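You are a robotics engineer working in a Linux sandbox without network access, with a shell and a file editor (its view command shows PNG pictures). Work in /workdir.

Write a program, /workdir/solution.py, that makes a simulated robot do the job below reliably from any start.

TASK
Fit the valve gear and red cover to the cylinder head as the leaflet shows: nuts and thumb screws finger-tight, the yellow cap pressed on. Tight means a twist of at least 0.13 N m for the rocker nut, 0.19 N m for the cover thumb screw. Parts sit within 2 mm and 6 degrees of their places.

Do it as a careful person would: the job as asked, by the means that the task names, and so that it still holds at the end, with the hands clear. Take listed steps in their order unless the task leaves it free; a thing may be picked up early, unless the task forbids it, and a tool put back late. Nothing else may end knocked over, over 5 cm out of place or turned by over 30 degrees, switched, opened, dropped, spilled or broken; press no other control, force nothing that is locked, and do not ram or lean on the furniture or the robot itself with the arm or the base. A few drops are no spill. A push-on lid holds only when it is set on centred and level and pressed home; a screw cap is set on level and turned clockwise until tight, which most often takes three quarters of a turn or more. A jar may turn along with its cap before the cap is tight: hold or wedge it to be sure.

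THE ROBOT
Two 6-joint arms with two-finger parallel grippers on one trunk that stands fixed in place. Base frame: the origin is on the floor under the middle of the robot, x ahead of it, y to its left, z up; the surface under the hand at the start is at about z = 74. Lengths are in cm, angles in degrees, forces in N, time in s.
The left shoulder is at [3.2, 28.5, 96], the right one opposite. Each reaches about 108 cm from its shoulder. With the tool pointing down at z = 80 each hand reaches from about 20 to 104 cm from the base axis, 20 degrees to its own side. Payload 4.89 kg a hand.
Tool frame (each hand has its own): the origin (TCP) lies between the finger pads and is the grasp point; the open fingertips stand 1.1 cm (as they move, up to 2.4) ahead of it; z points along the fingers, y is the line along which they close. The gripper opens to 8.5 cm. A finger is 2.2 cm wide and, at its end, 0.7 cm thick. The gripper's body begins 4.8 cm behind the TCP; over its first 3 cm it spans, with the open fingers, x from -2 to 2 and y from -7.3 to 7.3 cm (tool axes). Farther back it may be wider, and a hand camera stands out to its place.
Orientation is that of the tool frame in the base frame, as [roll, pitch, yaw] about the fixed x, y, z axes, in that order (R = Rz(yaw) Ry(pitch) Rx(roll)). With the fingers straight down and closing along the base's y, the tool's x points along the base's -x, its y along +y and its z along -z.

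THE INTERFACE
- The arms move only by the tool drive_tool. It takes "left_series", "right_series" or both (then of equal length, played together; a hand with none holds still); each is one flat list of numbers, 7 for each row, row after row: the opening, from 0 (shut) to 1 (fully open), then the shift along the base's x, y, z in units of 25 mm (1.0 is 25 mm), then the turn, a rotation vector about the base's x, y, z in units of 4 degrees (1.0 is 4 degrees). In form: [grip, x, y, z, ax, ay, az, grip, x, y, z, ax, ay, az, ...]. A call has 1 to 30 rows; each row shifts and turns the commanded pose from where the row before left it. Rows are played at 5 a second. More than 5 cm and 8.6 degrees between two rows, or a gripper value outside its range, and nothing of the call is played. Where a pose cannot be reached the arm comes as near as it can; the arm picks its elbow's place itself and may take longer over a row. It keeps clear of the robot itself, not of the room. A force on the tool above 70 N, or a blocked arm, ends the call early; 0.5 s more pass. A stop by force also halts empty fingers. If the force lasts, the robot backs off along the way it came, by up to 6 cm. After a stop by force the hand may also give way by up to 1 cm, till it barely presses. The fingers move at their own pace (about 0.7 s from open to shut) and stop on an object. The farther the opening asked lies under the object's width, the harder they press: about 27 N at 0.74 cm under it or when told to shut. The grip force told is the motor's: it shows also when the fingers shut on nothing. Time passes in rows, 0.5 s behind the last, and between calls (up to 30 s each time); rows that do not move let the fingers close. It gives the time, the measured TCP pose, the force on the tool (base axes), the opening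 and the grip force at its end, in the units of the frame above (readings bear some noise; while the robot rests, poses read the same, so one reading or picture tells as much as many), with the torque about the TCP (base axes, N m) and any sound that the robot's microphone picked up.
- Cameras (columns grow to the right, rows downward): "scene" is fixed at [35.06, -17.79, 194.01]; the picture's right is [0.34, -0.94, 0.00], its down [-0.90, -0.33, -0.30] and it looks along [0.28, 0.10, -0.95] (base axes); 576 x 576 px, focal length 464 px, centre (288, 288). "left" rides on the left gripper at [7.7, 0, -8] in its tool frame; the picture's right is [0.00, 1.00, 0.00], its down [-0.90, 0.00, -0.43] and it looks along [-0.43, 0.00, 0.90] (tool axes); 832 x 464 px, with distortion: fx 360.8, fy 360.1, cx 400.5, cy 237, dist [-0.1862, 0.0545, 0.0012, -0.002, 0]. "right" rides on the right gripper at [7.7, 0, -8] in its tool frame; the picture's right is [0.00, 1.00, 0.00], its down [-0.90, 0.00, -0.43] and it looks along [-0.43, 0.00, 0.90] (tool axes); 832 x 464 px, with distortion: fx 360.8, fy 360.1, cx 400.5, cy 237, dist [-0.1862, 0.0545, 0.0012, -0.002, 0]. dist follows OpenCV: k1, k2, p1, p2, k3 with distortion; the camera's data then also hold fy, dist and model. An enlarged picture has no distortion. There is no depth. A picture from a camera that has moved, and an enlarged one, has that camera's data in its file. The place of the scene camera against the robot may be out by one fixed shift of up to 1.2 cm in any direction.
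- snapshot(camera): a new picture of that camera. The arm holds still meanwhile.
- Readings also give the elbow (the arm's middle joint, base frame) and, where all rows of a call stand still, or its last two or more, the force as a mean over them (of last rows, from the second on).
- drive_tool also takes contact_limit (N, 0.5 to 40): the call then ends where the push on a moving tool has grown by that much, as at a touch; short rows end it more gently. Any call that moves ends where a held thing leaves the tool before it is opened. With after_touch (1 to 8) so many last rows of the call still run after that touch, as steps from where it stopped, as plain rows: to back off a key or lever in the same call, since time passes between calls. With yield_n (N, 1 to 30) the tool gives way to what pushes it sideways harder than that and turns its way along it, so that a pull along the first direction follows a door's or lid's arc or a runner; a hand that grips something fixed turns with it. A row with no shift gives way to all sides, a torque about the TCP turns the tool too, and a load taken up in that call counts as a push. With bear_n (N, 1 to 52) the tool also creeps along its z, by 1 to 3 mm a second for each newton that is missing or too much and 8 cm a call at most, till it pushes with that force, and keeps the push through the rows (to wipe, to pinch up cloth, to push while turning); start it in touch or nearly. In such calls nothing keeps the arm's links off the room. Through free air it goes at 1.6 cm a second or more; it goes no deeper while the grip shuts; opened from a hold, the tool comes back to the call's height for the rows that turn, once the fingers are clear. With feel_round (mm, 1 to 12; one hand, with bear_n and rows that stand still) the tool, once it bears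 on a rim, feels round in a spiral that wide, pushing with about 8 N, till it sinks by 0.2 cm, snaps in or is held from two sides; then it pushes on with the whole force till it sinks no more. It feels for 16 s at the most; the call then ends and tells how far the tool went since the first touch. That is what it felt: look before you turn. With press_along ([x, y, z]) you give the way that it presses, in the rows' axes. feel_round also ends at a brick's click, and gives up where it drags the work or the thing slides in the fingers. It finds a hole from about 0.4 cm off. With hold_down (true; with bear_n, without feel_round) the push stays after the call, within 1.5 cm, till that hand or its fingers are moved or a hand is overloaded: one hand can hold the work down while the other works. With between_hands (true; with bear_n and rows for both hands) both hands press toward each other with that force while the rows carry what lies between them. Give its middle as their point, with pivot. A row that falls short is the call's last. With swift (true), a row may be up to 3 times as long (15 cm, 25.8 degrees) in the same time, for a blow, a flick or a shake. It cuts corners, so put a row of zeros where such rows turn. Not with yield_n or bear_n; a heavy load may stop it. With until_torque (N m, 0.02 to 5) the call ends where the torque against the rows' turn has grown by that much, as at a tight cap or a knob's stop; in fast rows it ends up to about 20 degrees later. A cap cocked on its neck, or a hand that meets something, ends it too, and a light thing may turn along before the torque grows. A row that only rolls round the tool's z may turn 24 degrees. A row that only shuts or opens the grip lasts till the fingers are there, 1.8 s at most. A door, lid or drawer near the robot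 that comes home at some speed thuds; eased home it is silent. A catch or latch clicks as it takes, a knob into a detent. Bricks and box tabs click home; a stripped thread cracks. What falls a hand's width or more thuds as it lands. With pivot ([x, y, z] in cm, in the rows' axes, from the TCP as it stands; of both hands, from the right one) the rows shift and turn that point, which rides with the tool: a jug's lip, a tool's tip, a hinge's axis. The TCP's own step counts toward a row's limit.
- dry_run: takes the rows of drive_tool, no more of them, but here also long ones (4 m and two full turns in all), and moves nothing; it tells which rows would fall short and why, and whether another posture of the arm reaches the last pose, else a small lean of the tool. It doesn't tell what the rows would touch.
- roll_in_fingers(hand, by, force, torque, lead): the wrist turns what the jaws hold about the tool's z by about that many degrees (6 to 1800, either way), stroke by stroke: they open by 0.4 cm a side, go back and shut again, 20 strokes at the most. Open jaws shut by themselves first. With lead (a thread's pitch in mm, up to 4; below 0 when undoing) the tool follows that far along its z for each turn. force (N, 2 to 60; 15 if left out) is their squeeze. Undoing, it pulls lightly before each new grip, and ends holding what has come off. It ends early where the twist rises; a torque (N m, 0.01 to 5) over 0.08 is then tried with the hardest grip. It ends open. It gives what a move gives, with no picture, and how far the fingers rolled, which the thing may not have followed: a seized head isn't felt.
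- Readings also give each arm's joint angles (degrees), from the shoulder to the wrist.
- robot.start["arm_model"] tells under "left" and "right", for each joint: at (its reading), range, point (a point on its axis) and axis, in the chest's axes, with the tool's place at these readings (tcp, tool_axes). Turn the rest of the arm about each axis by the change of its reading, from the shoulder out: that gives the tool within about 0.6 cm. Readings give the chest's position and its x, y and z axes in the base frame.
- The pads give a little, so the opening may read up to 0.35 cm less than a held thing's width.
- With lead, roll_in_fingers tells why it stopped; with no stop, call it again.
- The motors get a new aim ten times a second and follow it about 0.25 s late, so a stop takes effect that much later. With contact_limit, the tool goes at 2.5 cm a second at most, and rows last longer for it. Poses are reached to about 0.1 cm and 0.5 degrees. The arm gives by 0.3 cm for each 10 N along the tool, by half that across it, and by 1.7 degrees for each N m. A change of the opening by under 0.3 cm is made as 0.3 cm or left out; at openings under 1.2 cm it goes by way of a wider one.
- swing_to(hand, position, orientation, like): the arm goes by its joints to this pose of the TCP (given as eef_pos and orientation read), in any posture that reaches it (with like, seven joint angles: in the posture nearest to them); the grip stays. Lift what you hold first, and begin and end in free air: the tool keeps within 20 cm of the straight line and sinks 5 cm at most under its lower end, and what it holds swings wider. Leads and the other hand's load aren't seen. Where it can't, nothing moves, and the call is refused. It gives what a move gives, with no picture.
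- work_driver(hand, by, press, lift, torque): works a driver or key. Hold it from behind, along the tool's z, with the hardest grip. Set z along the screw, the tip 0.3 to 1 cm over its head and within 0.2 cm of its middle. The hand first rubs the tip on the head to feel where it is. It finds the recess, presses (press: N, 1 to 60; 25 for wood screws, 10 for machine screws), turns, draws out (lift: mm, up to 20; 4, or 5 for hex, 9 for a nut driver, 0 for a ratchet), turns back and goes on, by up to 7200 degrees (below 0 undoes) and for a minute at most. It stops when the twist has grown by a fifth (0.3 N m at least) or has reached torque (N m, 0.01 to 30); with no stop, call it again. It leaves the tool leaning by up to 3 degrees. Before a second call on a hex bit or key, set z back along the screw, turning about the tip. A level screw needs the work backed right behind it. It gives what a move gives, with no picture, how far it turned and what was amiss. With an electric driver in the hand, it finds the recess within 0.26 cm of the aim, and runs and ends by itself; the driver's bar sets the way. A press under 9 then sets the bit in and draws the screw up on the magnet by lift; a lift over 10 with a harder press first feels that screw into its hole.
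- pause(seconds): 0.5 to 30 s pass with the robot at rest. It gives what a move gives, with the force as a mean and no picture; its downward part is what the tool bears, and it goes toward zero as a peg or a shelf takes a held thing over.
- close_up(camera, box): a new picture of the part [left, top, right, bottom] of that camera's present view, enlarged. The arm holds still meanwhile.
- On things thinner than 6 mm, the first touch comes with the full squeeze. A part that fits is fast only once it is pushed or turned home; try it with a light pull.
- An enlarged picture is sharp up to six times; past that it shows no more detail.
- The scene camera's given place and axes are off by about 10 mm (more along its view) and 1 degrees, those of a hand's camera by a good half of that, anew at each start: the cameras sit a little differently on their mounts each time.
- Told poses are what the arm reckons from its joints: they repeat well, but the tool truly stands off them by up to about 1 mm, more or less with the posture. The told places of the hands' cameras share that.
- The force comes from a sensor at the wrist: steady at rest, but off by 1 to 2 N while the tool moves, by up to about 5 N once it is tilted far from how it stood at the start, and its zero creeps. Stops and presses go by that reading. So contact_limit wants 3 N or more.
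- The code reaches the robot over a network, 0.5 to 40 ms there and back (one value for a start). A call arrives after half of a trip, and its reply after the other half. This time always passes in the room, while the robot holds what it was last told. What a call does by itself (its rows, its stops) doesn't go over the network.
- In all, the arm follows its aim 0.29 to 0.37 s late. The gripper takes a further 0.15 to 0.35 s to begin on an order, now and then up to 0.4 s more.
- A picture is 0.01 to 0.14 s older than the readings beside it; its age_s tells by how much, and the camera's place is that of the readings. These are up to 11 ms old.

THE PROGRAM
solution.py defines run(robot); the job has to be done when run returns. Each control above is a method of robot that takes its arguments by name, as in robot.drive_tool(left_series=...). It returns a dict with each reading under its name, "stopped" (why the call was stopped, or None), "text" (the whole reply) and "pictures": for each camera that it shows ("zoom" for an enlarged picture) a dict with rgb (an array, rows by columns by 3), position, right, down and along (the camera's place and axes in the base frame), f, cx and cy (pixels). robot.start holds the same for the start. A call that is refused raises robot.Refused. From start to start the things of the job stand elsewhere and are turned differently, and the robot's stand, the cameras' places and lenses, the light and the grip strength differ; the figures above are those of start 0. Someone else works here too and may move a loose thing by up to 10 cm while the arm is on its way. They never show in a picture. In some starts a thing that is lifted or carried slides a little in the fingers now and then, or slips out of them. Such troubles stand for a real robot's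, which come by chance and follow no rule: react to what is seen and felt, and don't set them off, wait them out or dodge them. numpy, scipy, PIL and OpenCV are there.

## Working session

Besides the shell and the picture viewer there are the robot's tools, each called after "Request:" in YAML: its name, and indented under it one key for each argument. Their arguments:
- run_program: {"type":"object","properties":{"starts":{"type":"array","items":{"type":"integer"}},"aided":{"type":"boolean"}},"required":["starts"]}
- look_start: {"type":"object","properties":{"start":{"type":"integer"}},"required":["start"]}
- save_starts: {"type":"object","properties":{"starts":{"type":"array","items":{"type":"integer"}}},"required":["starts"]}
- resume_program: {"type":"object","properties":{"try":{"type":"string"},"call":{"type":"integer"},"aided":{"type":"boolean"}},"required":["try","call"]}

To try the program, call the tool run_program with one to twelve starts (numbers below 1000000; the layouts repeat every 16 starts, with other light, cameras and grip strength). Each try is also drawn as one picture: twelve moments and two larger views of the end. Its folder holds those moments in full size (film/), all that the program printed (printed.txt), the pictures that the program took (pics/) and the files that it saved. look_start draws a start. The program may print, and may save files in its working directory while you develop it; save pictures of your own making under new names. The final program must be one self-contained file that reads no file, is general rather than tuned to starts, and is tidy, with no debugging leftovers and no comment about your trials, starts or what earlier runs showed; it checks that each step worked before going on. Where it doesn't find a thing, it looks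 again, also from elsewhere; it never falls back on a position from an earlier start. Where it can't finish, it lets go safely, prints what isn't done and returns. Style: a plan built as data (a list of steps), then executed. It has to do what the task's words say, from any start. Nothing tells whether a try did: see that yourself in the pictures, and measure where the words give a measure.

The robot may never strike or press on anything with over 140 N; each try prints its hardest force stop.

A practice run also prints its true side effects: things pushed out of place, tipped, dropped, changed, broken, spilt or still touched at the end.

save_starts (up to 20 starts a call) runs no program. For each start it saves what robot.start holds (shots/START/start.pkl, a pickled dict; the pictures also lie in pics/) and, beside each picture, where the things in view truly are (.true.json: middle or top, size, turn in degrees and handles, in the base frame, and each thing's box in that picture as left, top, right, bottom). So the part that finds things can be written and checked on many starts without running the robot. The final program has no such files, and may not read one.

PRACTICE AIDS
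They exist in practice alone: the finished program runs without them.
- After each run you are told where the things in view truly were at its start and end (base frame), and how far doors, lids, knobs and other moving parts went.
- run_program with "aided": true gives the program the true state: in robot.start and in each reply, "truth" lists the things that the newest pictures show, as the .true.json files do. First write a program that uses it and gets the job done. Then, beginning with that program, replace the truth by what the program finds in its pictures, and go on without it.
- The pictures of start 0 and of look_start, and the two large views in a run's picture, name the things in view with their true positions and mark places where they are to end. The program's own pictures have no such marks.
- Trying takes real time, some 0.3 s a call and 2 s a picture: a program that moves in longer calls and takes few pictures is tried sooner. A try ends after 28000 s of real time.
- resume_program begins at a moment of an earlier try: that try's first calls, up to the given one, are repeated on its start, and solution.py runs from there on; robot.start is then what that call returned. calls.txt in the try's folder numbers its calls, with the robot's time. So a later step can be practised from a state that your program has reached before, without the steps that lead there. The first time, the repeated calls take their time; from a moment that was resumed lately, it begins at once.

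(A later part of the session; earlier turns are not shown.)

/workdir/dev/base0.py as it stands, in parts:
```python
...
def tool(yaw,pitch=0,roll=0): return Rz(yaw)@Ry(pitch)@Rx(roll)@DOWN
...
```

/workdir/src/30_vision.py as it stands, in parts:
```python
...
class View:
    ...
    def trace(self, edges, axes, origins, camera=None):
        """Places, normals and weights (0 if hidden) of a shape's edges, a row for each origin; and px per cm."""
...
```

View /workdir/runs/026_start65/film.png

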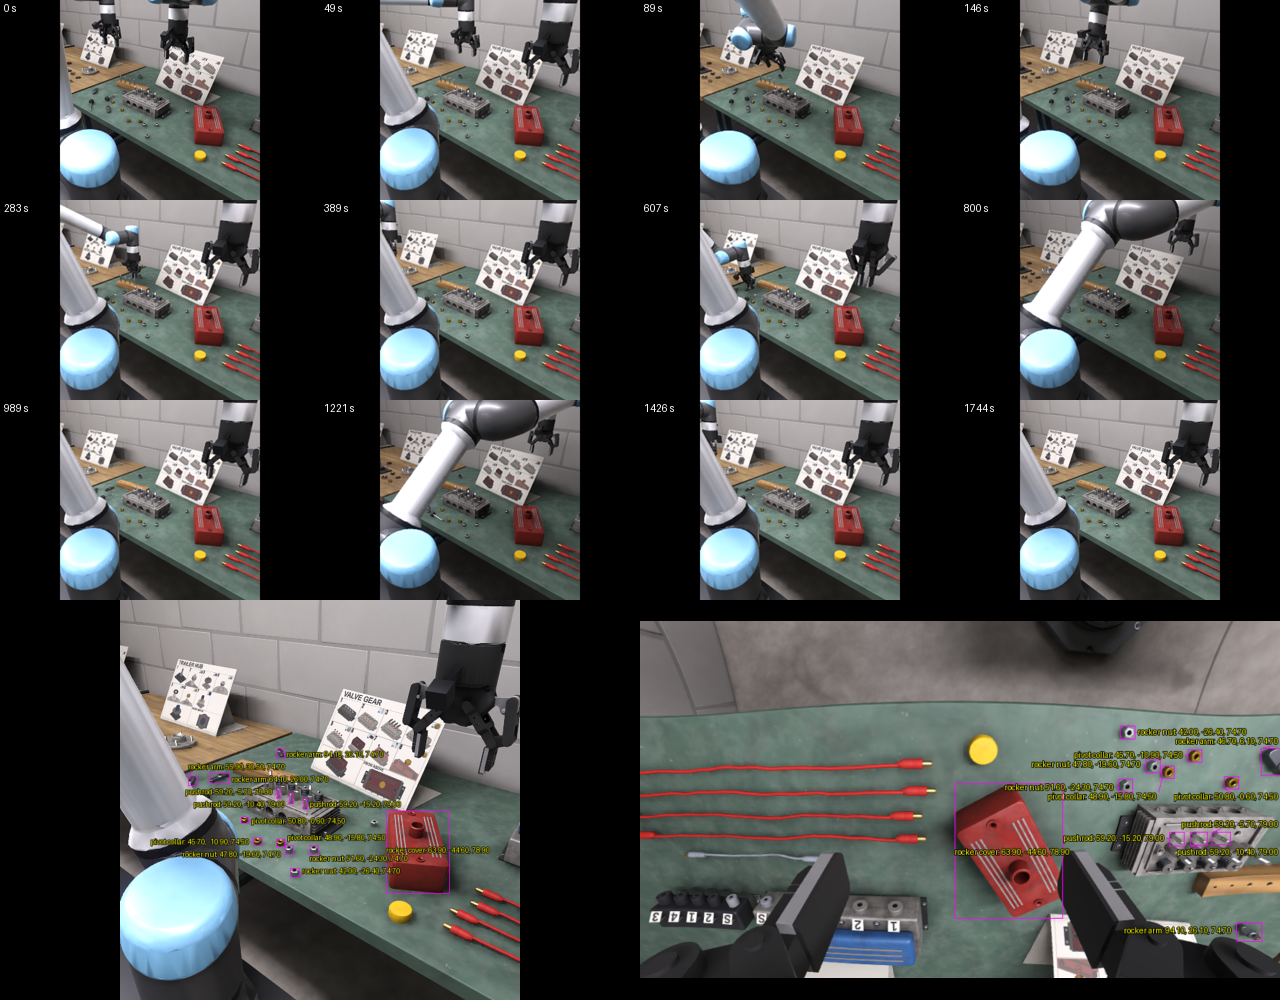

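```bash
cd /workdir; cat > tr.sh <<'E'
#!/bin/bash
# tr.sh RUN STEP : compact trace of a step
sed -n "/==== step $2 /,/==== step $(($2+1)) /p" /workdir/runs/$1/trace.txt | grep -v "{'name'\|   truth\|view [0-9]* \(survey\|look_round\)" | sed -e 's/ M \[[^]]*\]//' -e "s/{'contact_limit': \([0-9]*\)}/cl\1/" -e 's/stopped in row \([0-9]*\).*force on the tool.*/TOUCH\1/' -e 's/ t [0-9.]*$//' -e 's/drive //' -e 's/  */ /g' -e 's/, /,/g' | cut -c1-170
E
./tr.sh 026_start67 3 | grep "fit\|view\|pushrod" | head -40;  ./tr.sh 026_start75 12 | grep -v "^ [a-z ]* \[.*\] [01].[0-9]* *$" | awk '!/ r [0-9]+ .*w 8.5| l [0-9]+ .*w 8.5/' | cut -c1-160 | head -90
```

```text
==== step 3 pushrod call 375
 view 109 sight
 fit pushrod [38.22 33.75 74.4 ] yaw -28.6 axis [ 0.88 -0.48 0. ] moved [ 0.03 -0.03 0. ] edges 0.74
 view 110 sight
 fit thumb screw [37.24 34.39 74.25] yaw -28.4 axis [ 0.87 -0.47 0.14] moved [0.05 0.02 0. ] edges 0.62
 view 111 sight
 fit thumb screw [37.29 34.43 74.25] yaw -28.8 axis [ 0.87 -0.48 0.14] moved [-0.01 -0.07 0. ] edges 0.60
 view 112 sight
 fit thumb screw [37.3 34.44 74.25] yaw -28.8 axis [ 0.87 -0.48 0.14] moved [-0.05 0.01 0. ] edges 0.49
 view 113 sight_load
 fit thumb screw [41.92 35.66 77.08] yaw 29.7 axis [0.86 0.49 0.14] moved [-0.01 0.02 -0. ] edges 0.50
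 view 114 sight
 fit pushrod [37.1 32.31 74.4 ] yaw -26.8 axis [ 0.89 -0.45 0. ] moved [-0.02 -0.04 0. ] edges 0.11
 pushrod [58.53 44.34 74.4 ] [1. 0. 0.] 1.05 
 view 135 sight
 fit pushrod [52.6 45.57 74.4 ] yaw -0.6 axis [ 1. -0.01 0. ] moved [ 0.03 -0.04 0. ] edges 0.56
 view 136 sight
 fit pushrod [54.15 46.38 74.4 ] yaw -0.1 axis [ 1. -0. 0.] moved [-0.01 -0.06 0. ] edges 0.42
 view 137 sight
 fit pushrod [54.44 45.57 74.4 ] yaw 0.1 axis [1. 0. 0.] moved [-0.01 0.05 0. ] edges 0.55
 view 138 sight
 fit pushrod [55.88 46.39 74.4 ] yaw 0.0 axis [1. 0. 0.] moved [-0.01 0. 0. ] edges 0.32
 view 139 sight
 fit pushrod [54.66 45.56 74.4 ] yaw 0.1 axis [1. 0. 0.] moved [-0.01 0.01 0. ] edges 0.50
 view 140 sight
 fit pushrod [56.09 46.24 74.4 ] yaw 1.3 axis [1. 0.02 0. ] moved [ 0.05 -0.17 0. ] edges 0.31
 view 141 sight
 fit pushrod [55.01 45.57 74.4 ] yaw -0.0 axis [ 1. -0. 0.] moved [-0.01 0.01 0. ] edges 0.49
 view 142 sight
 fit pushrod [55.66 46.24 74.4 ] yaw 1.3 axis [1. 0.02 0. ] moved [-0. -0.15 0. ] edges 0.30
 view 143 sight
 fit pushrod [54.49 45.57 74.4 ] yaw 0.0 axis [1. 0. 0.] moved [-0.03 0.03 0. ] edges 0.54
 view 144 sight
 fit pushrod [55.11 46.38 74.4 ] yaw -0.0 axis [ 1. -0. 0.] moved [-0.04 -0.01 0. ] edges 0.34
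 view 145 sight
 fit pushrod [56.35 45.58 74.4 ] yaw 0.1 axis [1. 0. 0.] moved [-0.02 -0.02 0. ] edges 0.55
==== step 12 nut call 590
591 r 1 [0. 0. 0.] -> [41.98,-56.05,110.0] [-180.0,-0.4,179.8] F [-0.3,-0.9,0.6] w 2.65 
592 l 7 [ 0. 0. 18.6] -> [71.39,4.17,109.96] [179.9,0.1,150.0] F [-2.2,0.5,-1.9] w 2.89 
593 l 16 [-29.4 51.8 0. ] -> [42.01,55.97,109.98] [179.9,-0.1,-179.8] F [-1.9,0.7,-0.9] w 2.89 
594 r 15 [41.7 38.3 0. ] -> [83.71,-17.66,109.99] [179.9,-0.7,-171.8] F [0.7,-0.9,0.0] w 2.65 
595 r 3 [0. 0. 0.] -> [83.7,-17.67,109.99] [-179.8,0.5,-171.9] F [0.9,-0.9,-0.4] w 2.65 
596 r 28 [ 0. 0. -25.4] cl10 -> [83.7,-17.67,84.48] [179.8,-0.1,-171.3] F [0.2,-1.1,1.0] w 2.65 
 view 163 sight
 fit nut [ 83.76 -17.66 74. ] yaw -16.6 axis [0. 0. 1.] moved [-0. -0.02 0. ] edges 0.80
598 r 13 [ 0.1 0. -5.4] cl8 -> [83.81,-17.7,79.11] [179.8,-0.2,-166.4] F [0.6,-0.8,0.7] w 2.65 
 view 164 sight
 fit nut [ 83.77 -17.63 74. ] yaw -16.4 axis [0. 0. 1.] moved [0.01 0.03 0. ] edges 0.78
600 r 3 [0. 0.1 0. ] -> [83.78,-17.62,79.11] [179.8,-0.2,-166.4] F [0.4,-0.9,0.7] w 2.65 
601 r 9 [ 0. 0. -2.5] cl5 -> [83.8,-17.6,76.61] [179.8,-0.2,-166.4] F [0.7,-0.6,0.9] w 2.65 
602 r 1 [0. 0. 0.] -> [83.8,-17.6,76.62] [179.8,-0.2,-166.4] F [0.8,-0.4,0.6] w 2.65 
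 view 165 sight
 fit nut [ 83.79 -17.63 74. ] yaw -16.4 axis [0. 0. 1.] moved [-0.04 0.01 0. ] edges 0.75
604 r 1 [0. 0. 0.] -> [83.8,-17.6,76.61] [179.8,-0.2,-165.9] F [0.6,-0.5,0.8] w 1.67 
605 r 3 [0. 0. 4.] -> [83.81,-17.59,80.58] [179.8,-0.3,-165.9] F [-0.3,-0.7,-1.2] w 1.67 
606 r 6 [-3.07 1.83 8. ] -> [80.73,-15.77,88.57] [179.9,-0.2,-162.4] F [0.3,-1.3,0.0] w 1.67 
607 r 3 [0. 0. 1.3] -> [80.77,-15.76,89.88] [179.9,-0.2,-162.4] F [0.4,-1.1,-0.9] w 1.67 
608 r 6 [-9.3 5.5 0. ] -> [71.45,-10.25,89.92] [180.0,0.0,-150.4] F [0.2,-0.9,-0.2] w 3.64 heard: thud
609 r 6 [0. 0. 6.] -> [71.43,-10.27,95.94] [180.0,0.0,-150.4] F [0.7,-0.8,-0.7] w 0.0 
610 r 1 [0. 0. 0.] -> [71.43,-10.27,95.93] [180.0,0.0,-150.4] F [0.6,-0.7,-0.9] w 8.47 
611 r 3 [0. 0. 2.5] -> [71.44,-10.26,98.43] [180.0,0.0,-150.4] F [-0.2,-1.1,-0.3] w 8.47 
612 r 16 [-25.6 4.5 0. ] -> [45.82,-5.74,98.41] [-179.8,-4.9,160.5] F [0.7,-1.0,0.0] w 8.47 
614 r 17 [ -0.1 -26.2 0. ] -> [45.67,-31.98,98.4] [-179.8,-4.9,-160.1] F [0.7,-0.1,-0.7] w 8.47 
616 r 10 [ 19.7 -10.7 0. ] -> [65.31,-42.74,98.38] [179.9,-10.0,-140.0] F [0.0,-0.8,-0.2] w 8.47 
618 r 22 [-1.2 23.3 0. ] -> [64.12,-19.49,98.38] [-179.9,-15.1,120.1] F [-0.2,-1.7,-1.0] w 8.47 
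619 r 3 [ 0. 0.1 -0.3] -> [64.18,-19.37,98.09] [-179.9,-15.1,120.1] F [-1.3,-1.2,-0.5] w 8.47 
621 r 3 [0. 0. 3.1] -> [64.16,-19.37,101.17] [-179.9,-15.1,120.1] F [-0.5,-1.3,-1.2] w 8.47 
622 r 11 [14.5 14. 0. ] -> [78.64,-5.3,101.17] [-179.9,-13.0,150.1] F [-0.8,-1.5,-0.4] w 8.47 
624 r 16 [ 3.5 -19.3 0. ] -> [82.1,-24.62,101.23] [179.9,-12.0,-149.9] F [-0.1,0.0,-0.6] w 8.47 
625 r 3 [ 0.1 0.1 -1. ] -> [82.21,-24.59,100.19] [179.9,-12.0,-149.9] F [0.4,-0.6,0.7] w 8.47 
627 r 3 [0. 0. 3.9] -> [82.21,-24.58,104.09] [179.9,-12.0,-149.9] F [-0.1,-0.5,-0.7] w 8.47 
628 r 8 [5.8 4.7 0. ] -> [88.03,-19.84,104.07] [179.9,-0.1,-179.8] F [0.0,-0.5,0.4] w 8.47 
630 r 8 [ -2.1 -24. 0. ] -> [85.9,-43.88,104.06] [179.9,-0.1,-179.7] F [0.7,-0.8,0.3] w 8.47 
633 r 4 [0. 0. 5.9] -> [85.9,-43.87,109.98] [179.9,-0.1,-179.7] F [0.5,-1.0,-0.5] w 8.47 
634 r 13 [-43.9 -12.1 0. ] -> [42.03,-55.94,109.99] [180.0,0.0,180.0] F [0.8,-0.5,0.1] w 8.47 
 stock 
656 r 1 [0. 0. 0.] -> [42.02,-55.93,109.98] [180.0,0.0,-179.9] F [0.9,-1.1,0.5] w 2.65 
659 r 18 [29.5 45.7 0. ] -> [71.5,-10.15,109.94] [-179.8,-0.2,-179.8] F [0.1,-1.8,0.5] w 2.65 
660 r 6 [ 0. -0.1 -17.8] -> [71.47,-10.31,92.16] [-179.9,0.0,-179.8] F [1.3,-1.2,0.6] w 2.65 
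 view 182 sight_work
 fit cylinder head [71.93 -3.04 79.77] yaw 0.1 axis [0. 0. 1.] moved [0.03 0.03 0. ] edges 0.67
662 r 3 [0.1 0.1 0. ] -> [71.54,-10.26,92.18] [-179.9,0.0,-179.8] F [0.8,-1.0,0.1] w 2.65 
663 r 14 [ 0. 0. -4.1] cl5 -> [71.62,-10.26,88.15] [-179.9,0.1,-179.8] F [0.6,-0.8,0.8] w 2.65 
664 r 1 [0. 0. 0.] -> [71.59,-10.21,88.15] [-179.9,0.1,-179.8] F [0.5,-0.7,0.6] w 0.0 
665 r 1 [0. 0. 0.] -> [71.59,-10.21,88.15] [-179.9,0.1,-179.8] F [0.6,-0.8,0.6] w 2.58 
666 r 6 [0. 0. 5.] -> [71.6,-10.21,93.16] [-179.9,0.1,-179.8] F [0.1,-0.6,-0.6] w 2.58 
667 r 1 [0. 0. 0.] -> [71.61,-10.21,93.16] [-179.9,0.1,-179.8] F [-0.1,-1.0,-0.6] w 2.58 
668 r 26 [ 8.7 -7.6 0. ] -> [80.23,-17.91,93.13] [179.9,0.1,-30.4] F [-0.5,-0.7,0.0] w 2.58 
669 r 11 [ 0. 0.1 -8.5] cl10 -> [80.23,-17.81,84.67] [180.0,0.1,-30.4] F [0.4,-0.9,1.0] w 2.58 
 view 183 sight
 fit nut [ 80.33 -17.77 74. ] yaw -0.7 axis [0. 0. 1.] moved [ 0. -0.02 0. ] edges 0.81
671 r 14 [ 0.1 0. -5.6] cl8 -> [80.34,-17.78,79.03] [180.0,0.1,-30.4] F [0.6,-1.4,0.8] w 2.58 
 view 184 sight
 fit nut [ 80.33 -17.75 74. ] yaw -0.7 axis [0. 0. 1.] moved [0.01 0.02 0. ] edges 0.77
673 r 9 [ 0. 0. -2.4] cl5 -> [80.32,-17.8,76.64] [179.9,0.1,-30.4] F [0.8,-0.9,0.8] w 2.58 
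674 r 1 [0. 0. 0.] -> [80.33,-17.8,76.64] [179.9,0.1,-30.4] F [1.0,-1.0,0.7] w 2.58 
 view 185 sight
 fit nut [ 80.33 -17.76 74. ] yaw 0.8 axis [0. 0. 1.] moved [-0.01 -0.01 0. ] edges 0.74
676 r 1 [0. 0. 0.] -> [80.33,-17.8,76.65] [179.9,0.1,-30.4] F [0.8,-0.9,1.1] w 1.73 
677 r 3 [0. 0. 4.] -> [80.36,-17.76,80.55] [179.9,0.1,-30.4] F [0.9,-0.8,-0.5] w 1.73 
678 r 8 [-1.77 1.5 8. ] -> [78.62,-16.28,88.58] [180.0,0.0,-54.4] F [0.2,-1.2,-0.4] w 1.73 
679 r 3 [0. 0. 1.3] -> [78.61,-16.27,89.93] [-179.9,-0.1,-54.4] F [0.4,-0.8,-0.4] w 1.73 
680 r 18 [-7.1 6. -0.1] -> [71.56,-10.23,89.76] [-179.8,0.2,-149.7] F [0.3,-1.8,-0.3] w 1.73 
 view 186 sight_load
 fit nut [ 71.58 -10.23 87.1 ] yaw -119.7 axis [-0. 0. 1.] moved [-0.01 -0. -0.01] edges 0.30
 load [-0.01 0. 1.86] shift [0.01 0. 0.01] turn [ 0. 0. -0.]
 view 187 sight_work
 fit cylinder head [71.94 -3.02 79.77] yaw 0.1 axis [0. 0. 1.] moved [0.01 0.02 0. ] edges 0.74
683 r 12 [ 0. 0. -2.3] cl5 -> [71.56,-10.25,87.44] [-179.8,0.2,-149.7] F [-0.4,-1.2,0.6] w 1.73 
684 r 7 [0. 0. 2.3] -> [71.56,-10.22,89.78] [-179.8,0.2,-149.7] F [0.9,-1.6,0.0] w 1.73 
 view 188 sight_load
 fit nut [ 71.58 -10.22 87.12] yaw -119.7 axis [-0. 0. 1.] moved [-0. -0. 0.] edges 0.31
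 load [-0.01 0. 1.86] shift [ 0. 0. -0.] turn [ 0. 0.1 -0. ]
 view 189 sight_work
 fit cylinder head [71.93 -3. 79.77] yaw 0.1 axis [0. 0. 1.] moved [-0.02 0.01 0. ] edges 0.73
687 r 12 [ 0. 0. -2.3] cl5 -> [71.59,-10.23,87.48] [-179.8,0.2,-149.7] F [0.1,-0.9,0.4] w 1.73 
688 r 7 [0. 0. 2.3] -> [71.57,-10.25,89.75] [-179.8,0.2,-149.7] F [0.5,-0.8,-0.3] w 1.73 
 view 190 sight_load
 fit nut [ 71.59 -10.25 87.1 ] yaw -119.6 axis [-0. 0. 1.] moved [-0. -0. 0.] edges 0.31
 load [-0.01 0. 1.85] shift [-0. 0. -0.] turn [ 0. 0.1 -0. ]
 view 191 sight_work
 fit cylinder head [71.93 -3.02 79.77] yaw 0.1 axis [0. 0. 1.] moved [ 0. -0.02 0. ] edges 0.75
691 r 12 [ 0. 0. -2.3] cl5 -> [71.59,-10.25,87.46] [-179.8,0.2,-149.7] F [0.4,-1.6,1.2] w 1.73 
692 r 7 [0. 0. 2.3] -> [71.58,-10.25,89.79] [-179.8,0.2,-149.7] F [0.3,-1.3,-0.4] w 1.73 
693 r 6 [0. 0. 6.] -> [71.55,-10.25,95.75] [-179.9,-0.2,-149.7] F [0.7,-1.0,-0.2] w 1.73 
694 r 14 [ -1.6 -17.7 0. ] -> [69.96,-27.93,95.78] [-180.0,0.2,150.0] F [0.3,-0.7,0.3] w 1.73 
```

```bash
cd /workdir/dev; export OMP_NUM_THREADS=1; python v.py 026_start67 108-113 135-137 c3; ls ../runs/026_start75/film
```

```text
00_0s.png
01_51s.png
02_135s.png
03_260s.png
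04_427s.png
05_860s.png
06_1063s.png
07_1459s.png
08_1892s.png
09_2330s.png
10_3177s.png
11_3391s.png
```

View /workdir/view/a.png

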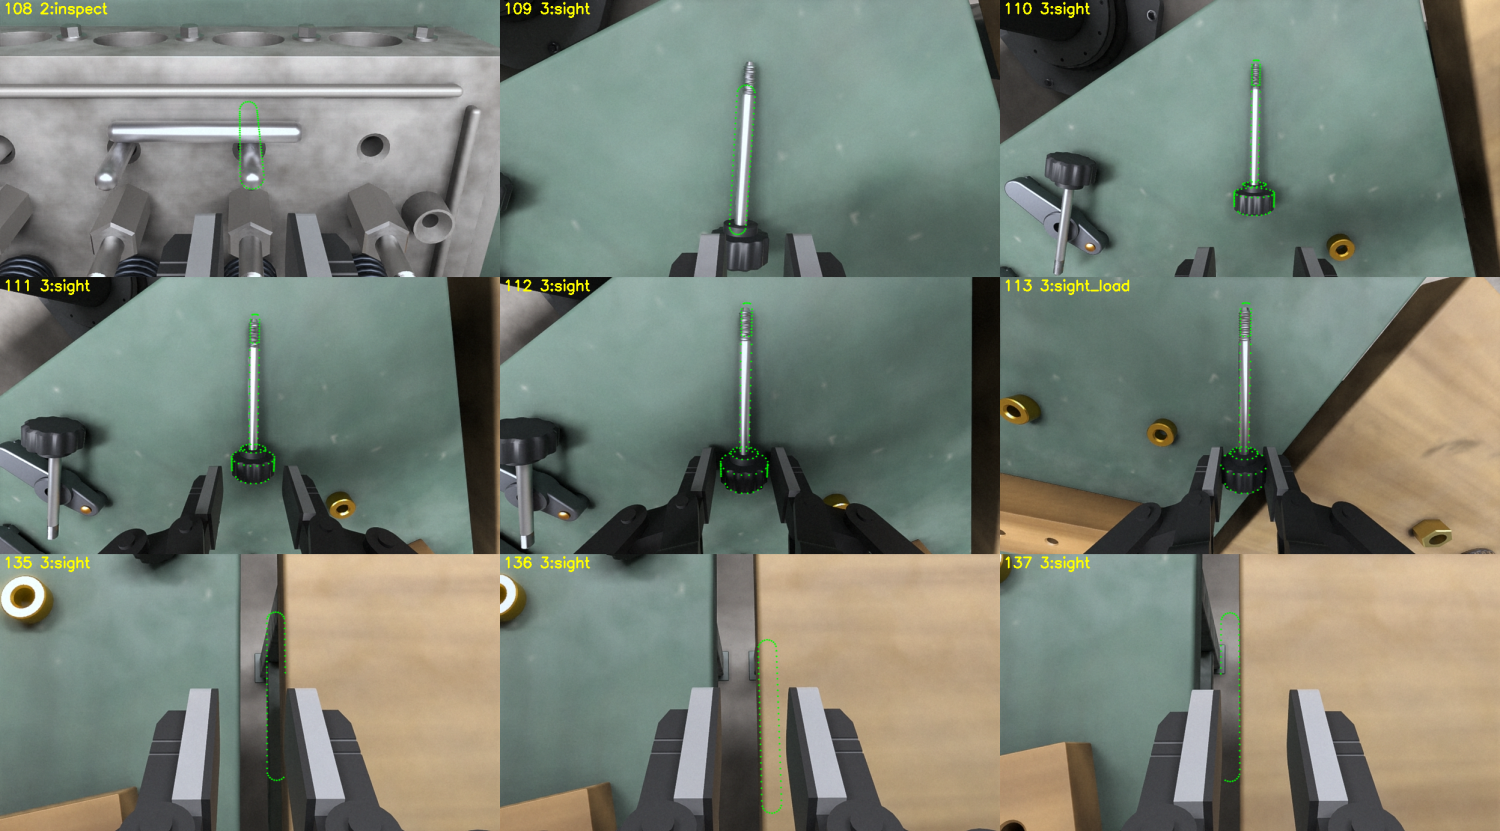

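```bash
cd /workdir/dev; export OMP_NUM_THREADS=1; python v.py 026_start75 163 164 165 183 184 185 186 187 182 raw c3; grep -h "nut" ../runs/026_start75/trace.txt | grep "name" | tail -4;  ../tr.sh 026_start75 12 | grep "fit nut\|inspected\|roll"
```

```text
      {'name': 'rocker nut', 'centre': [53.1, -32.8, 74.7], 'size': [1.7, 2.0, 1.4]}
      {'name': 'rocker nut', 'centre': [62.0, -28.0, 74.7], 'size': [1.7, 2.0, 1.4]} 
      {'name': 'rocker nut', 'centre': [62.3, -41.5, 74.7], 'size': [1.7, 2.0, 1.4]} 
      {'name': 'rocker nut', 'centre': [53.1, -32.8, 74.7], 'size': [1.7, 2.0, 1.4]}
 fit nut [ 83.76 -17.66 74. ] yaw -16.6 axis [0. 0. 1.] moved [-0. -0.02 0. ] edges 0.80
 fit nut [ 83.77 -17.63 74. ] yaw -16.4 axis [0. 0. 1.] moved [0.01 0.03 0. ] edges 0.78
 fit nut [ 83.79 -17.63 74. ] yaw -16.4 axis [0. 0. 1.] moved [-0.04 0.01 0. ] edges 0.75
 fit nut [ 80.33 -17.77 74. ] yaw -0.7 axis [0. 0. 1.] moved [ 0. -0.02 0. ] edges 0.81
 fit nut [ 80.33 -17.75 74. ] yaw -0.7 axis [0. 0. 1.] moved [0.01 0.02 0. ] edges 0.77
 fit nut [ 80.33 -17.76 74. ] yaw 0.8 axis [0. 0. 1.] moved [-0.01 -0.01 0. ] edges 0.74
 fit nut [ 71.58 -10.23 87.1 ] yaw -119.7 axis [-0. 0. 1.] moved [-0.01 -0. -0.01] edges 0.30
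 fit nut [ 71.58 -10.22 87.12] yaw -119.7 axis [-0. 0. 1.] moved [-0. -0. 0.] edges 0.31
 fit nut [ 71.59 -10.25 87.1 ] yaw -119.6 axis [-0. 0. 1.] moved [-0. -0. 0.] edges 0.31
 fit nut [ 70.06 -28.16 76.77] yaw 179.9 axis [-0.1 0.06 0.99] moved [-0.02 0.01 -0.01] edges 0.49
 fit nut [ 61.42 -21.85 74. ] yaw 2.2 axis [0. 0. 1.] moved [0.03 0.02 0. ] edges 0.78
 fit nut [ 61.42 -21.83 74. ] yaw 2.1 axis [0. 0. 1.] moved [0. 0.02 0. ] edges 0.72
 fit nut [ 61.4 -21.85 74. ] yaw 2.1 axis [0. 0. 1.] moved [-0.01 0.04 0. ] edges 0.72
 fit nut [ 71.44 -10.17 87.26] yaw 0.3 axis [0. 0. 1.] moved [0. 0.01 0.01] edges 0.25
761 roll_ r 1 [0. 0. 0.] {'by': 1800,'torque': 0.2,'lead': 1.25} -> [71.56,-10.18,87.88] [179.7,-0.5,40.5] F [-0.3,-0.8,0.8] w 2.65 fingers rolled: 1070.0 strokes: 7
762 roll_ r 1 [0. 0. 0.] {'by': 1800,'torque': 0.2,'lead': 1.25} -> [71.58,-10.17,87.56] [179.5,0.4,41.3] F [-0.1,-0.6,0.5] w 2.65 fingers rolled: 900.0 strokes: 6
763 roll_ r 1 [0. 0. 0.] {'by': 1800,'torque': 0.2,'lead': 1.25} -> [71.57,-10.2,87.57] [-179.6,0.1,-172.7] F [0.6,-1.1,0.4] w 2.65 the twist at the wrist rose to the tor
 fit nut [ 71.58 -10.22 84.77] yaw -23.2 axis [0. 0. 1.] moved [-0.04 0. 0. ] edges 0.59
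 inspected nut rolled 2168.0 felt False
```

View /workdir/view/a.png

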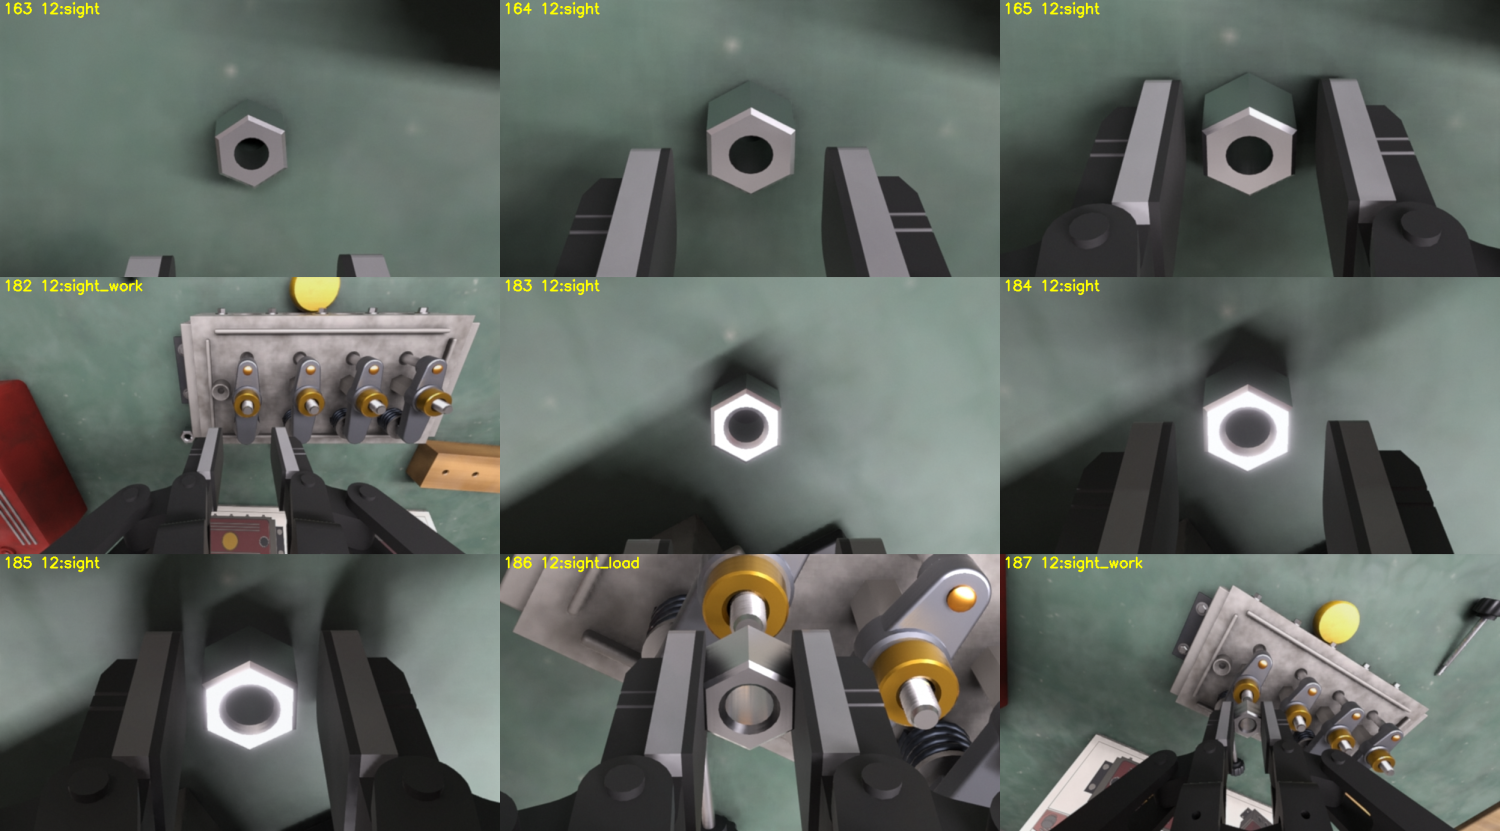

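```bash
cd /workdir/dev; export OMP_NUM_THREADS=1; grep -n "exam" ../runs/026_start73/trace.txt | tail -22 | cut -c1-150; ../tr.sh 026_start74 19 | awk '!/ r [0-9]+ .*w 8.[45]| l [0-9]+ .*w 8.[45]/' | grep -v "^ \(cap\|stock\)" | cut -c1-165 | head -120
```

```text
444:<exam v102 [76. -2. 74.] thumb screw [76.3  1.1 75.5] tilt 82 1.15 thumb screw [76.  1. 77.] tilt 72 0.77
659:<exam v142 [88. 32. 74.] thumb screw [89.8 33.5 75.5] tilt 82 1.14 thumb screw [89.8 33.5 75.4] tilt 86 0.85
900:<exam v190 [76. -2. 74.] thumb screw [76.4  1.1 75.5] tilt 82 1.15 thumb screw [76.  1. 77.] tilt 72 0.77
915:<exam v193 [88. 32. 74.] thumb screw [89.8 33.5 75.5] tilt 82 1.17 thumb screw [89.8 33.5 75.5] tilt 82 1.17
1229:<exam v249 [88. 32. 74.] thumb screw [89.8 33.5 75.5] tilt 82 1.12 thumb screw [89.8 33.5 75.4] tilt 87 0.74
1412:<exam v284 [87. 20. 74.] thumb screw [87.6 20.3 75.5] tilt 86 0.41 thumb screw [87.4 19.4 75.4] tilt 91 0.41
1485:<exam v300 [45. 36. 74.] thumb screw [43.4 20.2 76.3] tilt 76 0.37 thumb screw [43.3 20.1 76.7] tilt 74 0.36
1495:<exam v303 [87. 20. 74.] thumb screw [87.5 19.3 75.5] tilt 80 0.47 thumb screw [87.4 19.4 75.4] tilt 91 0.43
1503:<exam v306 [45. 48. 74.] thumb screw [43.9 48.9 75.5] tilt 85 0.36 thumb screw [45.  48.7 75.5] tilt 85 0.30
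1517:<exam v310 [ 54. -21.  74.] thumb screw [ 50.6 -21.7  82.1] tilt 24 0.18 thumb screw [ 48.6 -20.9  80.2] tilt 46 0.16
1528:<exam v314 [ 56. -24.  74.] thumb screw [ 53.6 -30.8  78. ] tilt 65 0.25 thumb screw [ 54.5 -31.3  76.9] tilt 72 0.25
1604:<exam v333 [87. 20. 74.] thumb screw [87.4 19.4 75.4] tilt 91 0.41 thumb screw [94.3 17.6 77. ] tilt 71 0.40
1617:<exam v337 [ 56. -24.  74.] thumb screw [ 53.4 -31.1  77.1] tilt 70 0.25 thumb screw [ 52.8 -30.6  78.1] tilt 64 0.25
1682:<exam v352 [45. 36. 74.] thumb screw [44.5 36.5 75.4] tilt 88 0.12 thumb screw [42.  44.5 77.6] tilt 67 0.12
1690:<exam v355 [87. 20. 74.] thumb screw [87.3 18.8 75.4] tilt 92 0.44 thumb screw [87.4 19.4 75.4] tilt 91 0.39
1701:<exam v359 [45. 30. 74.] thumb screw [44.5 29.7 75.5] tilt 82 0.25 thumb screw [44.5 28.2 75.5] tilt 79 0.18
1714:<exam v363 [ 56. -24.  74.] thumb screw [ 53.2 -31.1  77. ] tilt 71 0.25 thumb screw [ 54.3 -30.9  78. ] tilt 65 0.25
1790:<exam v382 [87. 20. 74.] thumb screw [87.4 19.3 75.5] tilt 82 0.47 thumb screw [87.3 18.8 75.4] tilt 93 0.42
1804:<exam v386 [ 56. -24.  74.] thumb screw [ 53.6 -30.9  77.9] tilt 65 0.25 thumb screw [ 53.3 -31.1  77. ] tilt 71 0.25
1867:<exam v402 [80. 35. 74.] thumb screw [80.9 21.2 77.6] tilt 67 0.60 thumb screw [81.  22.4 77.7] tilt 66 0.59
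1875:<exam v405 [87. 20. 74.] thumb screw [87.3 18.8 75.4] tilt 92 0.44 thumb screw [93.9 22.9 77.9] tilt 65 0.42
1890:<exam v409 [ 56. -24.  74.] thumb screw [ 52.8 -30.6  78. ] tilt 65 0.25 thumb screw [ 52.8 -31.   77.2] tilt 70 0.25
==== step 19 thumb screw call 979
980 l 1 [0. 0. 0.] -> [42.0,55.99,110.03] [179.5,0.1,179.8] F [-1.2,0.2,0.8] w 3.65 
981 r 6 [ 0. 0. 15.3] -> [71.95,-8.07,109.94] [-179.6,-0.2,-119.9] F [-0.5,0.7,-0.3] w 4.35 
982 r 19 [-30. -47.9 0.1] -> [42.06,-55.97,110.13] [-179.9,0.3,179.9] F [0.2,1.6,-0.5] w 4.35 
983 l 30 [ 50.7 -29.3 0. ] -> [92.72,26.56,110.0] [179.8,-39.7,-83.3] F [1.2,-0.9,1.6] w 3.65 
984 l 2 [0. 0. 0.] -> [92.71,26.59,110.02] [179.9,-39.7,-83.4] F [0.6,-0.8,1.4] w 3.65 
985 l 3 [0. 0.1 0. ] -> [92.64,26.7,110.02] [179.6,-40.4,-82.6] F [1.2,-1.3,1.3] w 3.65 
986 l 28 [ 0.1 -0.1 -25.3] cl10 -> [92.65,26.75,84.86] [179.6,-40.4,-82.6] F [0.4,-1.3,2.1] w 3.65 
 view 263 sight
 fit thumb screw [94.16 17.45 74.25] yaw 93.4 axis [-0.06 0.99 0.14] moved [-0.01 -0. 0. ] edges 0.52
988 l 6 [0. 0. 6.] -> [92.69,26.72,90.83] [179.6,-40.4,-82.6] F [1.3,-2.1,1.8] w 3.65 
989 l 1 [0. 0. 0.] -> [92.7,26.73,90.82] [179.6,-40.4,-82.6] F [1.5,-2.2,1.9] w 3.65 
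990 l 3 [0.9 0.4 0. ] -> [93.6,27.13,90.84] [179.5,-40.4,-86.4] F [1.0,-1.2,1.8] w 3.65 
991 l 9 [ 0. 0. -6.1] cl10 -> [93.59,27.13,84.76] [179.6,-40.4,-86.4] F [1.0,-0.4,2.0] w 3.65 
 view 264 sight
 fit thumb screw [94.25 17.11 74.25] yaw 99.3 axis [-0.16 0.98 0.14] moved [ 0.02 -0.02 0. ] edges 0.64
993 l 6 [0. 0. 6.] -> [93.59,27.12,90.78] [179.6,-40.4,-86.4] F [0.6,-1.6,1.4] w 3.65 
994 l 1 [0. 0. 0.] -> [93.59,27.12,90.76] [179.6,-40.4,-86.4] F [0.8,-1.7,1.3] w 3.65 
995 l 4 [-0.9 -0.4 0. ] -> [92.69,26.75,90.76] [179.9,-40.3,-80.5] F [0.9,-1.4,1.3] w 3.65 
996 l 9 [ 0. -0.1 -6. ] cl10 -> [92.64,26.69,84.75] [179.8,-40.3,-80.5] F [1.0,-1.4,2.0] w 3.65 
 view 265 sight
 fit thumb screw [94.17 17.38 74.25] yaw 93.3 axis [-0.06 0.99 0.14] moved [ 0. -0.05 0. ] edges 0.55
998 l 6 [0. 0. 6.] -> [92.7,26.64,90.69] [179.9,-40.3,-80.5] F [1.3,-1.5,1.4] w 3.65 
999 l 1 [0. 0. 0.] -> [92.7,26.64,90.68] [179.8,-40.3,-80.5] F [1.1,-1.7,1.1] w 3.65 
1000 l 4 [0.9 0.4 0. ] -> [93.6,27.02,90.72] [179.9,-40.3,-86.6] F [0.7,-1.4,1.6] w 3.65 
1001 l 8 [ 0. 0. -6.] cl10 -> [93.6,27.04,84.71] [179.9,-40.3,-86.6] F [0.5,-1.8,3.1] w 3.65 
 view 266 sight
 fit thumb screw [94.19 17.43 74.25] yaw 92.8 axis [-0.05 0.99 0.14] moved [-0.04 -0.01 0. ] edges 0.53
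1003 l 13 [ 0.1 0.1 -5.4] cl8 -> [93.7,27.1,79.28] [179.9,-40.3,-87.1] F [0.5,-1.6,2.0] w 3.65 
 view 267 sight
 fit thumb screw [94.2 17.43 74.25] yaw 92.9 axis [-0.05 0.99 0.14] moved [-0.12 -0. 0. ] edges 0.41
1005 l 9 [ 0. 0. -2.5] cl5 -> [93.69,27.11,76.79] [180.0,-40.3,-87.1] F [0.9,-1.6,2.4] w 3.65 
1006 l 1 [0. 0. 0.] -> [93.69,27.11,76.79] [180.0,-40.3,-87.1] F [1.1,-1.6,2.2] w 3.65 
 view 268 sight
 fit thumb screw [94.19 17.63 74.25] yaw 91.1 axis [-0.02 0.99 0.14] moved [ 0.03 -0.03 0. ] edges 0.36
1008 l 1 [0. 0. 0.] -> [93.69,27.11,76.79] [180.0,-40.3,-87.1] F [1.0,-1.4,2.3] w 2.64 
1009 l 3 [0. 0. 4.] -> [93.66,27.11,80.8] [180.0,-40.2,-87.1] F [1.2,-1.1,1.9] w 2.64 
1010 l 21 [ -9.74 -19.01 16. ] -> [83.93,8.13,96.86] [-141.5,-6.1,-151.4] F [0.6,-1.8,-0.1] w 2.64 
1011 l 4 [0. 0. 3.7] -> [83.93,8.15,100.5] [-141.5,-6.2,-151.4] F [0.7,-1.0,0.7] w 2.64 
1012 l 19 [-12.7 -24.9 0.1] -> [71.17,-16.7,100.61] [179.9,41.7,135.4] F [1.8,-1.1,0.4] w 2.64 
1013 l 3 [ 0. -0.1 -2. ] -> [71.23,-16.8,98.62] [179.9,41.7,135.4] F [1.4,-2.3,0.8] w 2.64 
 view 269 sight_load
 fit thumb screw [ 72.17 -17.16 89.24] yaw -47.2 axis [ 0.02 -0.09 1. ] moved [-0.13 0.18 0.03] edges 0.42
 load [-0.69 -0.01 1.56] shift [-0.51 -0.01 -0.01] turn [-0.2 4. 3.6]
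 view 270 sight_work
 fit cover [72.01 -8.08 79.76] yaw 0.0 axis [0. 0. 1.] moved [-0.01 -0.09 0. ] edges 0.78
1016 l 3 [-0.3 0.3 -0.5] -> [70.88,-16.45,98.21] [-175.9,45.4,138.5] F [0.3,-2.1,0.6] w 2.64 
1017 l 3 [ 0. -0.1 -0.1] -> [70.84,-16.58,98.06] [-176.0,45.4,138.4] F [1.1,-2.2,0.5] w 2.64 
1018 l 3 [0.1 0.1 0.1] -> [71.05,-16.47,98.16] [-175.9,45.4,138.5] F [0.7,-2.5,0.7] w 2.64 
 view 271 sight_load
 fit thumb screw [ 72.06 -17.55 88.88] yaw -46.9 axis [ 0.01 -0.01 1. ] moved [-0.04 0.05 0.02] edges 0.47
 load [-0.7 -0.03 1.55] shift [-0.02 -0.01 -0.01] turn [-0.1 0.4 0.1]
 view 272 sight_work
 fit cover [72.03 -8.08 79.76] yaw 0.1 axis [0. 0. 1.] moved [ 0.02 -0.01 0. ] edges 0.71
1021 l 3 [-0.1 0. 0. ] -> [70.89,-16.43,98.14] [-175.7,45.9,138.6] F [1.0,-2.7,0.2] w 2.64 
1022 l 3 [ 0. -0.1 0. ] -> [70.85,-16.56,98.16] [-175.7,45.9,138.6] F [1.1,-2.1,-0.2] w 2.64 
1023 l 3 [0.1 0. 0. ] -> [71.0,-16.59,98.14] [-175.7,45.9,138.6] F [0.8,-2.3,-0.5] w 2.64 
1024 l 30 [ 0. 0. -5.87] cl5 -> [71.0,-16.54,97.86] [-175.7,45.8,138.6] F [0.3,-1.9,0.3] w 2.64 TOUCH5
1025 l 5 [0. 0. 0.] {'bear_n': 8,'press_along': [0.0,0.0,-1.0],'feel_round': 3} -> [71.05,-16.66,91.28] [-176.7,47.2,139.1] F [10.3,-5.3,7.6] w 2.64 the left tool we
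1026 l 6 [0. 0. 0.9] -> [70.84,-16.66,91.78] [-176.5,46.9,139.4] F [5.0,-3.0,0.2] w 2.64 
1027 l 14 [ 0. 0. -2.8] cl5 -> [70.95,-16.61,91.37] [-176.9,47.3,139.3] F [3.1,-2.2,1.8] w 2.64 TOUCH4
1028 l 16 [0. 0. 6.8] -> [70.75,-16.62,98.24] [-176.5,46.6,139.1] F [1.2,-2.4,0.7] w 2.64 
1029 l 24 [-9.1 32.7 0. ] -> [61.71,16.14,98.27] [177.6,-35.4,-145.6] F [-0.7,-1.0,3.1] w 2.64 
1030 l 21 [ 0. 0. -18.3] cl10 -> [61.72,16.11,80.04] [177.6,-35.4,-145.7] F [0.6,0.4,3.4] w 2.64 
 view 273 sight_load
 fit thumb screw [53.87 11.48 77.47] yaw 30.6 axis [0.86 0.51 0.12] moved [ 0.02 -0. -0.04] edges 0.67
 load [-0.51 -0.03 1.54] shift [ 0.19 -0. -0.01] turn [ 0.1 1.5 -0.9]
1032 l 20 [ 0. 0. -4.] cl5 -> [61.71,16.12,77.12] [177.6,-35.6,-145.7] F [0.1,0.0,4.5] w 2.64 TOUCH17
1033 l 1 [0. 0. 0.] -> [61.71,16.12,77.12] [177.6,-35.6,-145.7] F [-0.1,0.2,3.3] w 3.51 
1034 l 6 [0. 0. 5.] -> [61.67,16.08,82.13] [177.6,-35.6,-145.7] F [0.1,0.4,2.7] w 3.51 
 thumb screw [59.9 15.03 75.47] [0.84 0.52 0.14] 0.88 
 thumb screw [64.08 32.32 75.47] [-0. 0.99 0.14] 0.87
1069 l 1 [0. 0. 0.] -> [42.03,56.02,110.06] [-179.8,-0.1,-179.9] F [-0.7,1.2,0.5] w 3.6 
1072 l 22 [ 18.8 -40.4 0. ] -> [60.85,15.55,110.09] [180.0,-39.9,-148.1] F [-0.2,0.7,3.1] w 3.6 
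1073 l 28 [ 0. 0. -25.3] cl10 -> [60.8,15.6,84.88] [180.0,-39.9,-148.1] F [0.4,-0.6,4.3] w 3.6 
 view 286 sight
 fit thumb screw [52.53 10.69 74.25] yaw 30.8 axis [0.85 0.51 0.14] moved [-0.02 0. 0. ] edges 0.71
1075 l 14 [ 0.1 0.1 -5.6] cl8 -> [60.98,15.73,79.19] [180.0,-39.9,-149.0] F [-0.4,0.6,3.4] w 3.6 
 view 287 sight
 fit thumb screw [52.55 10.69 74.25] yaw 30.8 axis [0.85 0.51 0.14] moved [ 0.02 -0. 0. ] edges 0.72
1077 l 3 [-0.1 -0.1 0.1] -> [60.88,15.68,79.3] [180.0,-39.9,-149.0] F [-0.9,0.4,3.7] w 3.6 
1078 l 9 [ 0. 0. -2.5] cl5 -> [60.87,15.63,76.83] [-179.9,-39.9,-149.0] F [0.0,0.7,3.8] w 3.6 
1079 l 1 [0. 0. 0.] -> [60.87,15.63,76.84] [-179.9,-39.9,-149.0] F [0.2,0.8,3.9] w 3.6 
 view 288 sight
 fit thumb screw [52.62 10.59 74.25] yaw 31.5 axis [0.84 0.52 0.14] moved [ 0.01 -0.1 0. ] edges 0.68
1081 l 1 [0. 0. 0.] -> [60.87,15.63,76.84] [-179.9,-39.9,-149.0] F [0.5,0.8,3.9] w 2.64 
1082 l 3 [0. 0. 4.] -> [60.82,15.62,80.77] [-179.9,-39.9,-149.0] F [-0.4,0.2,2.7] w 0.0 stopped in row 3 (left hand): the held thing left the tool; 
1083 l 6 [0. 0. 6.] -> [60.81,15.63,86.72] [-179.9,-39.9,-149.0] F [0.0,0.9,2.9] w 0.0 
 thumb screw [59.46 14.84 75.47] [0.85 0.51 0.14] 1.11 
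 thumb screw [64.06 31.93 75.47] [-0.02 0.99 0.14] 1.07
1132 l 1 [0. 0. 0.] -> [42.01,56.01,110.05] [179.8,0.1,179.9] F [-0.2,0.8,0.4] w 3.65 
1135 l 22 [ 18.4 -40.6 0. ] -> [60.38,15.46,110.06] [179.9,-39.9,-148.9] F [0.4,-0.1,3.1] w 3.65 
1136 l 28 [ 0. -0.1 -25.3] cl10 -> [60.4,15.41,84.86] [179.9,-39.9,-148.9] F [0.5,0.5,4.6] w 3.65 
 view 305 sight
 fit thumb screw [52.08 10.43 74.25] yaw 30.8 axis [0.85 0.51 0.14] moved [-0.01 0.06 0. ] edges 0.69
1138 l 14 [ 0. 0. -5.6] cl8 -> [60.41,15.41,79.18] [179.9,-39.9,-148.9] F [-0.8,0.4,4.5] w 3.65 
 view 306 sight
 fit thumb screw [52.09 10.43 74.25] yaw 30.9 axis [0.85 0.51 0.14] moved [0.01 0. 0. ] edges 0.70
1140 l 9 [ 0. 0. -2.4] cl5 -> [60.39,15.43,76.79] [179.9,-39.9,-148.9] F [0.4,1.2,4.2] w 3.65 
1141 l 1 [0. 0. 0.] -> [60.39,15.43,76.79] [179.9,-39.9,-148.9] F [0.2,1.0,4.1] w 3.65 
 view 307 sight
 fit thumb screw [52.08 10.41 74.25] yaw 31.0 axis [0.85 0.51 0.14] moved [-0.05 0.04 0. ] edges 0.69
1143 l 1 [0. 0. 0.] -> [60.39,15.43,76.79] [179.9,-39.9,-148.9] F [0.6,1.1,4.2] w 2.64 
1144 l 3 [0. 0. 4.] -> [60.37,15.43,80.8] [179.9,-39.9,-148.9] F [-0.5,0.5,2.5] w 2.64 
1145 l 23 [ 6.91 -20.56 18. ] -> [61.51,12.05,86.75] [-170.3,-35.2,-159.2] F [-0.4,0.1,2.4] w 0.0 stopped in row 6 (left hand): the held thing left the tool; 
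1146 l 6 [0. 0. 6.] -> [61.47,12.06,92.75] [-170.2,-35.3,-159.2] F [0.3,0.8,2.1] w 0.0 
<exam v324 [63. 15. 74.] thumb screw [59.8 13.6 82.4] tilt 16 0.24 thumb screw [63.2 14.5 75.5] tilt 82 0.17
<exam v327 [ 64. -44. 74.] thumb screw [ 61.6 -46.3 82.2] tilt 21 0.28 thumb screw [ 60.8 -50. 79.6] tilt 52 0.26
 thumb screw [64.07 31.93 75.47] [-0.01 0.99 0.14] 1.10
1204 r 1 [0. 0. 0.] -> [62.92,-46.65,97.99] [-179.8,3.9,-109.8] F [-0.2,0.6,-0.1] w 3.68 
1205 r 20 [ 9.1 29. 0. ] -> [72.06,-17.62,98.0] [-179.8,0.0,-164.7] F [0.1,0.8,-0.8] w 3.68 
1206 r 3 [ 0. -0.1 -3.3] -> [72.07,-17.8,94.68] [-179.8,0.0,-164.7] F [0.6,0.5,-0.5] w 3.65 
 view 327 sight_work
 fit cover [71.96 -7.99 79.76] yaw -0.2 axis [0. 0. 1.] moved [-0.07 0.09 0. ] edges 0.84
1208 r 3 [-0.1 0.2 0.1] -> [71.98,-17.62,94.82] [-179.8,0.0,-164.7] F [0.3,1.1,-0.6] w 3.68 
1209 r 14 [ 0. 0. -4.1] cl5 -> [72.02,-17.62,90.74] [-179.8,0.0,-164.7] F [-0.1,0.6,-0.7] w 3.65 
1210 r 1 [0. 0. 0.] -> [72.02,-17.62,90.75] [-179.8,0.0,-164.7] F [0.0,0.7,-0.6] w 0.0 
1211 r 1 [0. 0. 0.] -> [72.02,-17.62,90.75] [-179.8,0.0,-164.7] F [0.1,0.7,-0.2] w 3.6 
1212 r 6 [0. 0. 5.] -> [71.95,-17.58,95.75] [-179.8,0.0,-164.7] F [0.5,0.6,-1.9] w 3.6 
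1213 l 1 [0. 0. 0.] -> [42.09,55.9,109.97] [179.9,-0.1,-180.0] F [0.7,1.2,0.6] w 3.6 
```

```bash
cd /workdir/dev; export OMP_NUM_THREADS=1; python v.py 026_start73 388-402 raw c4
```

```text
(no output)
```

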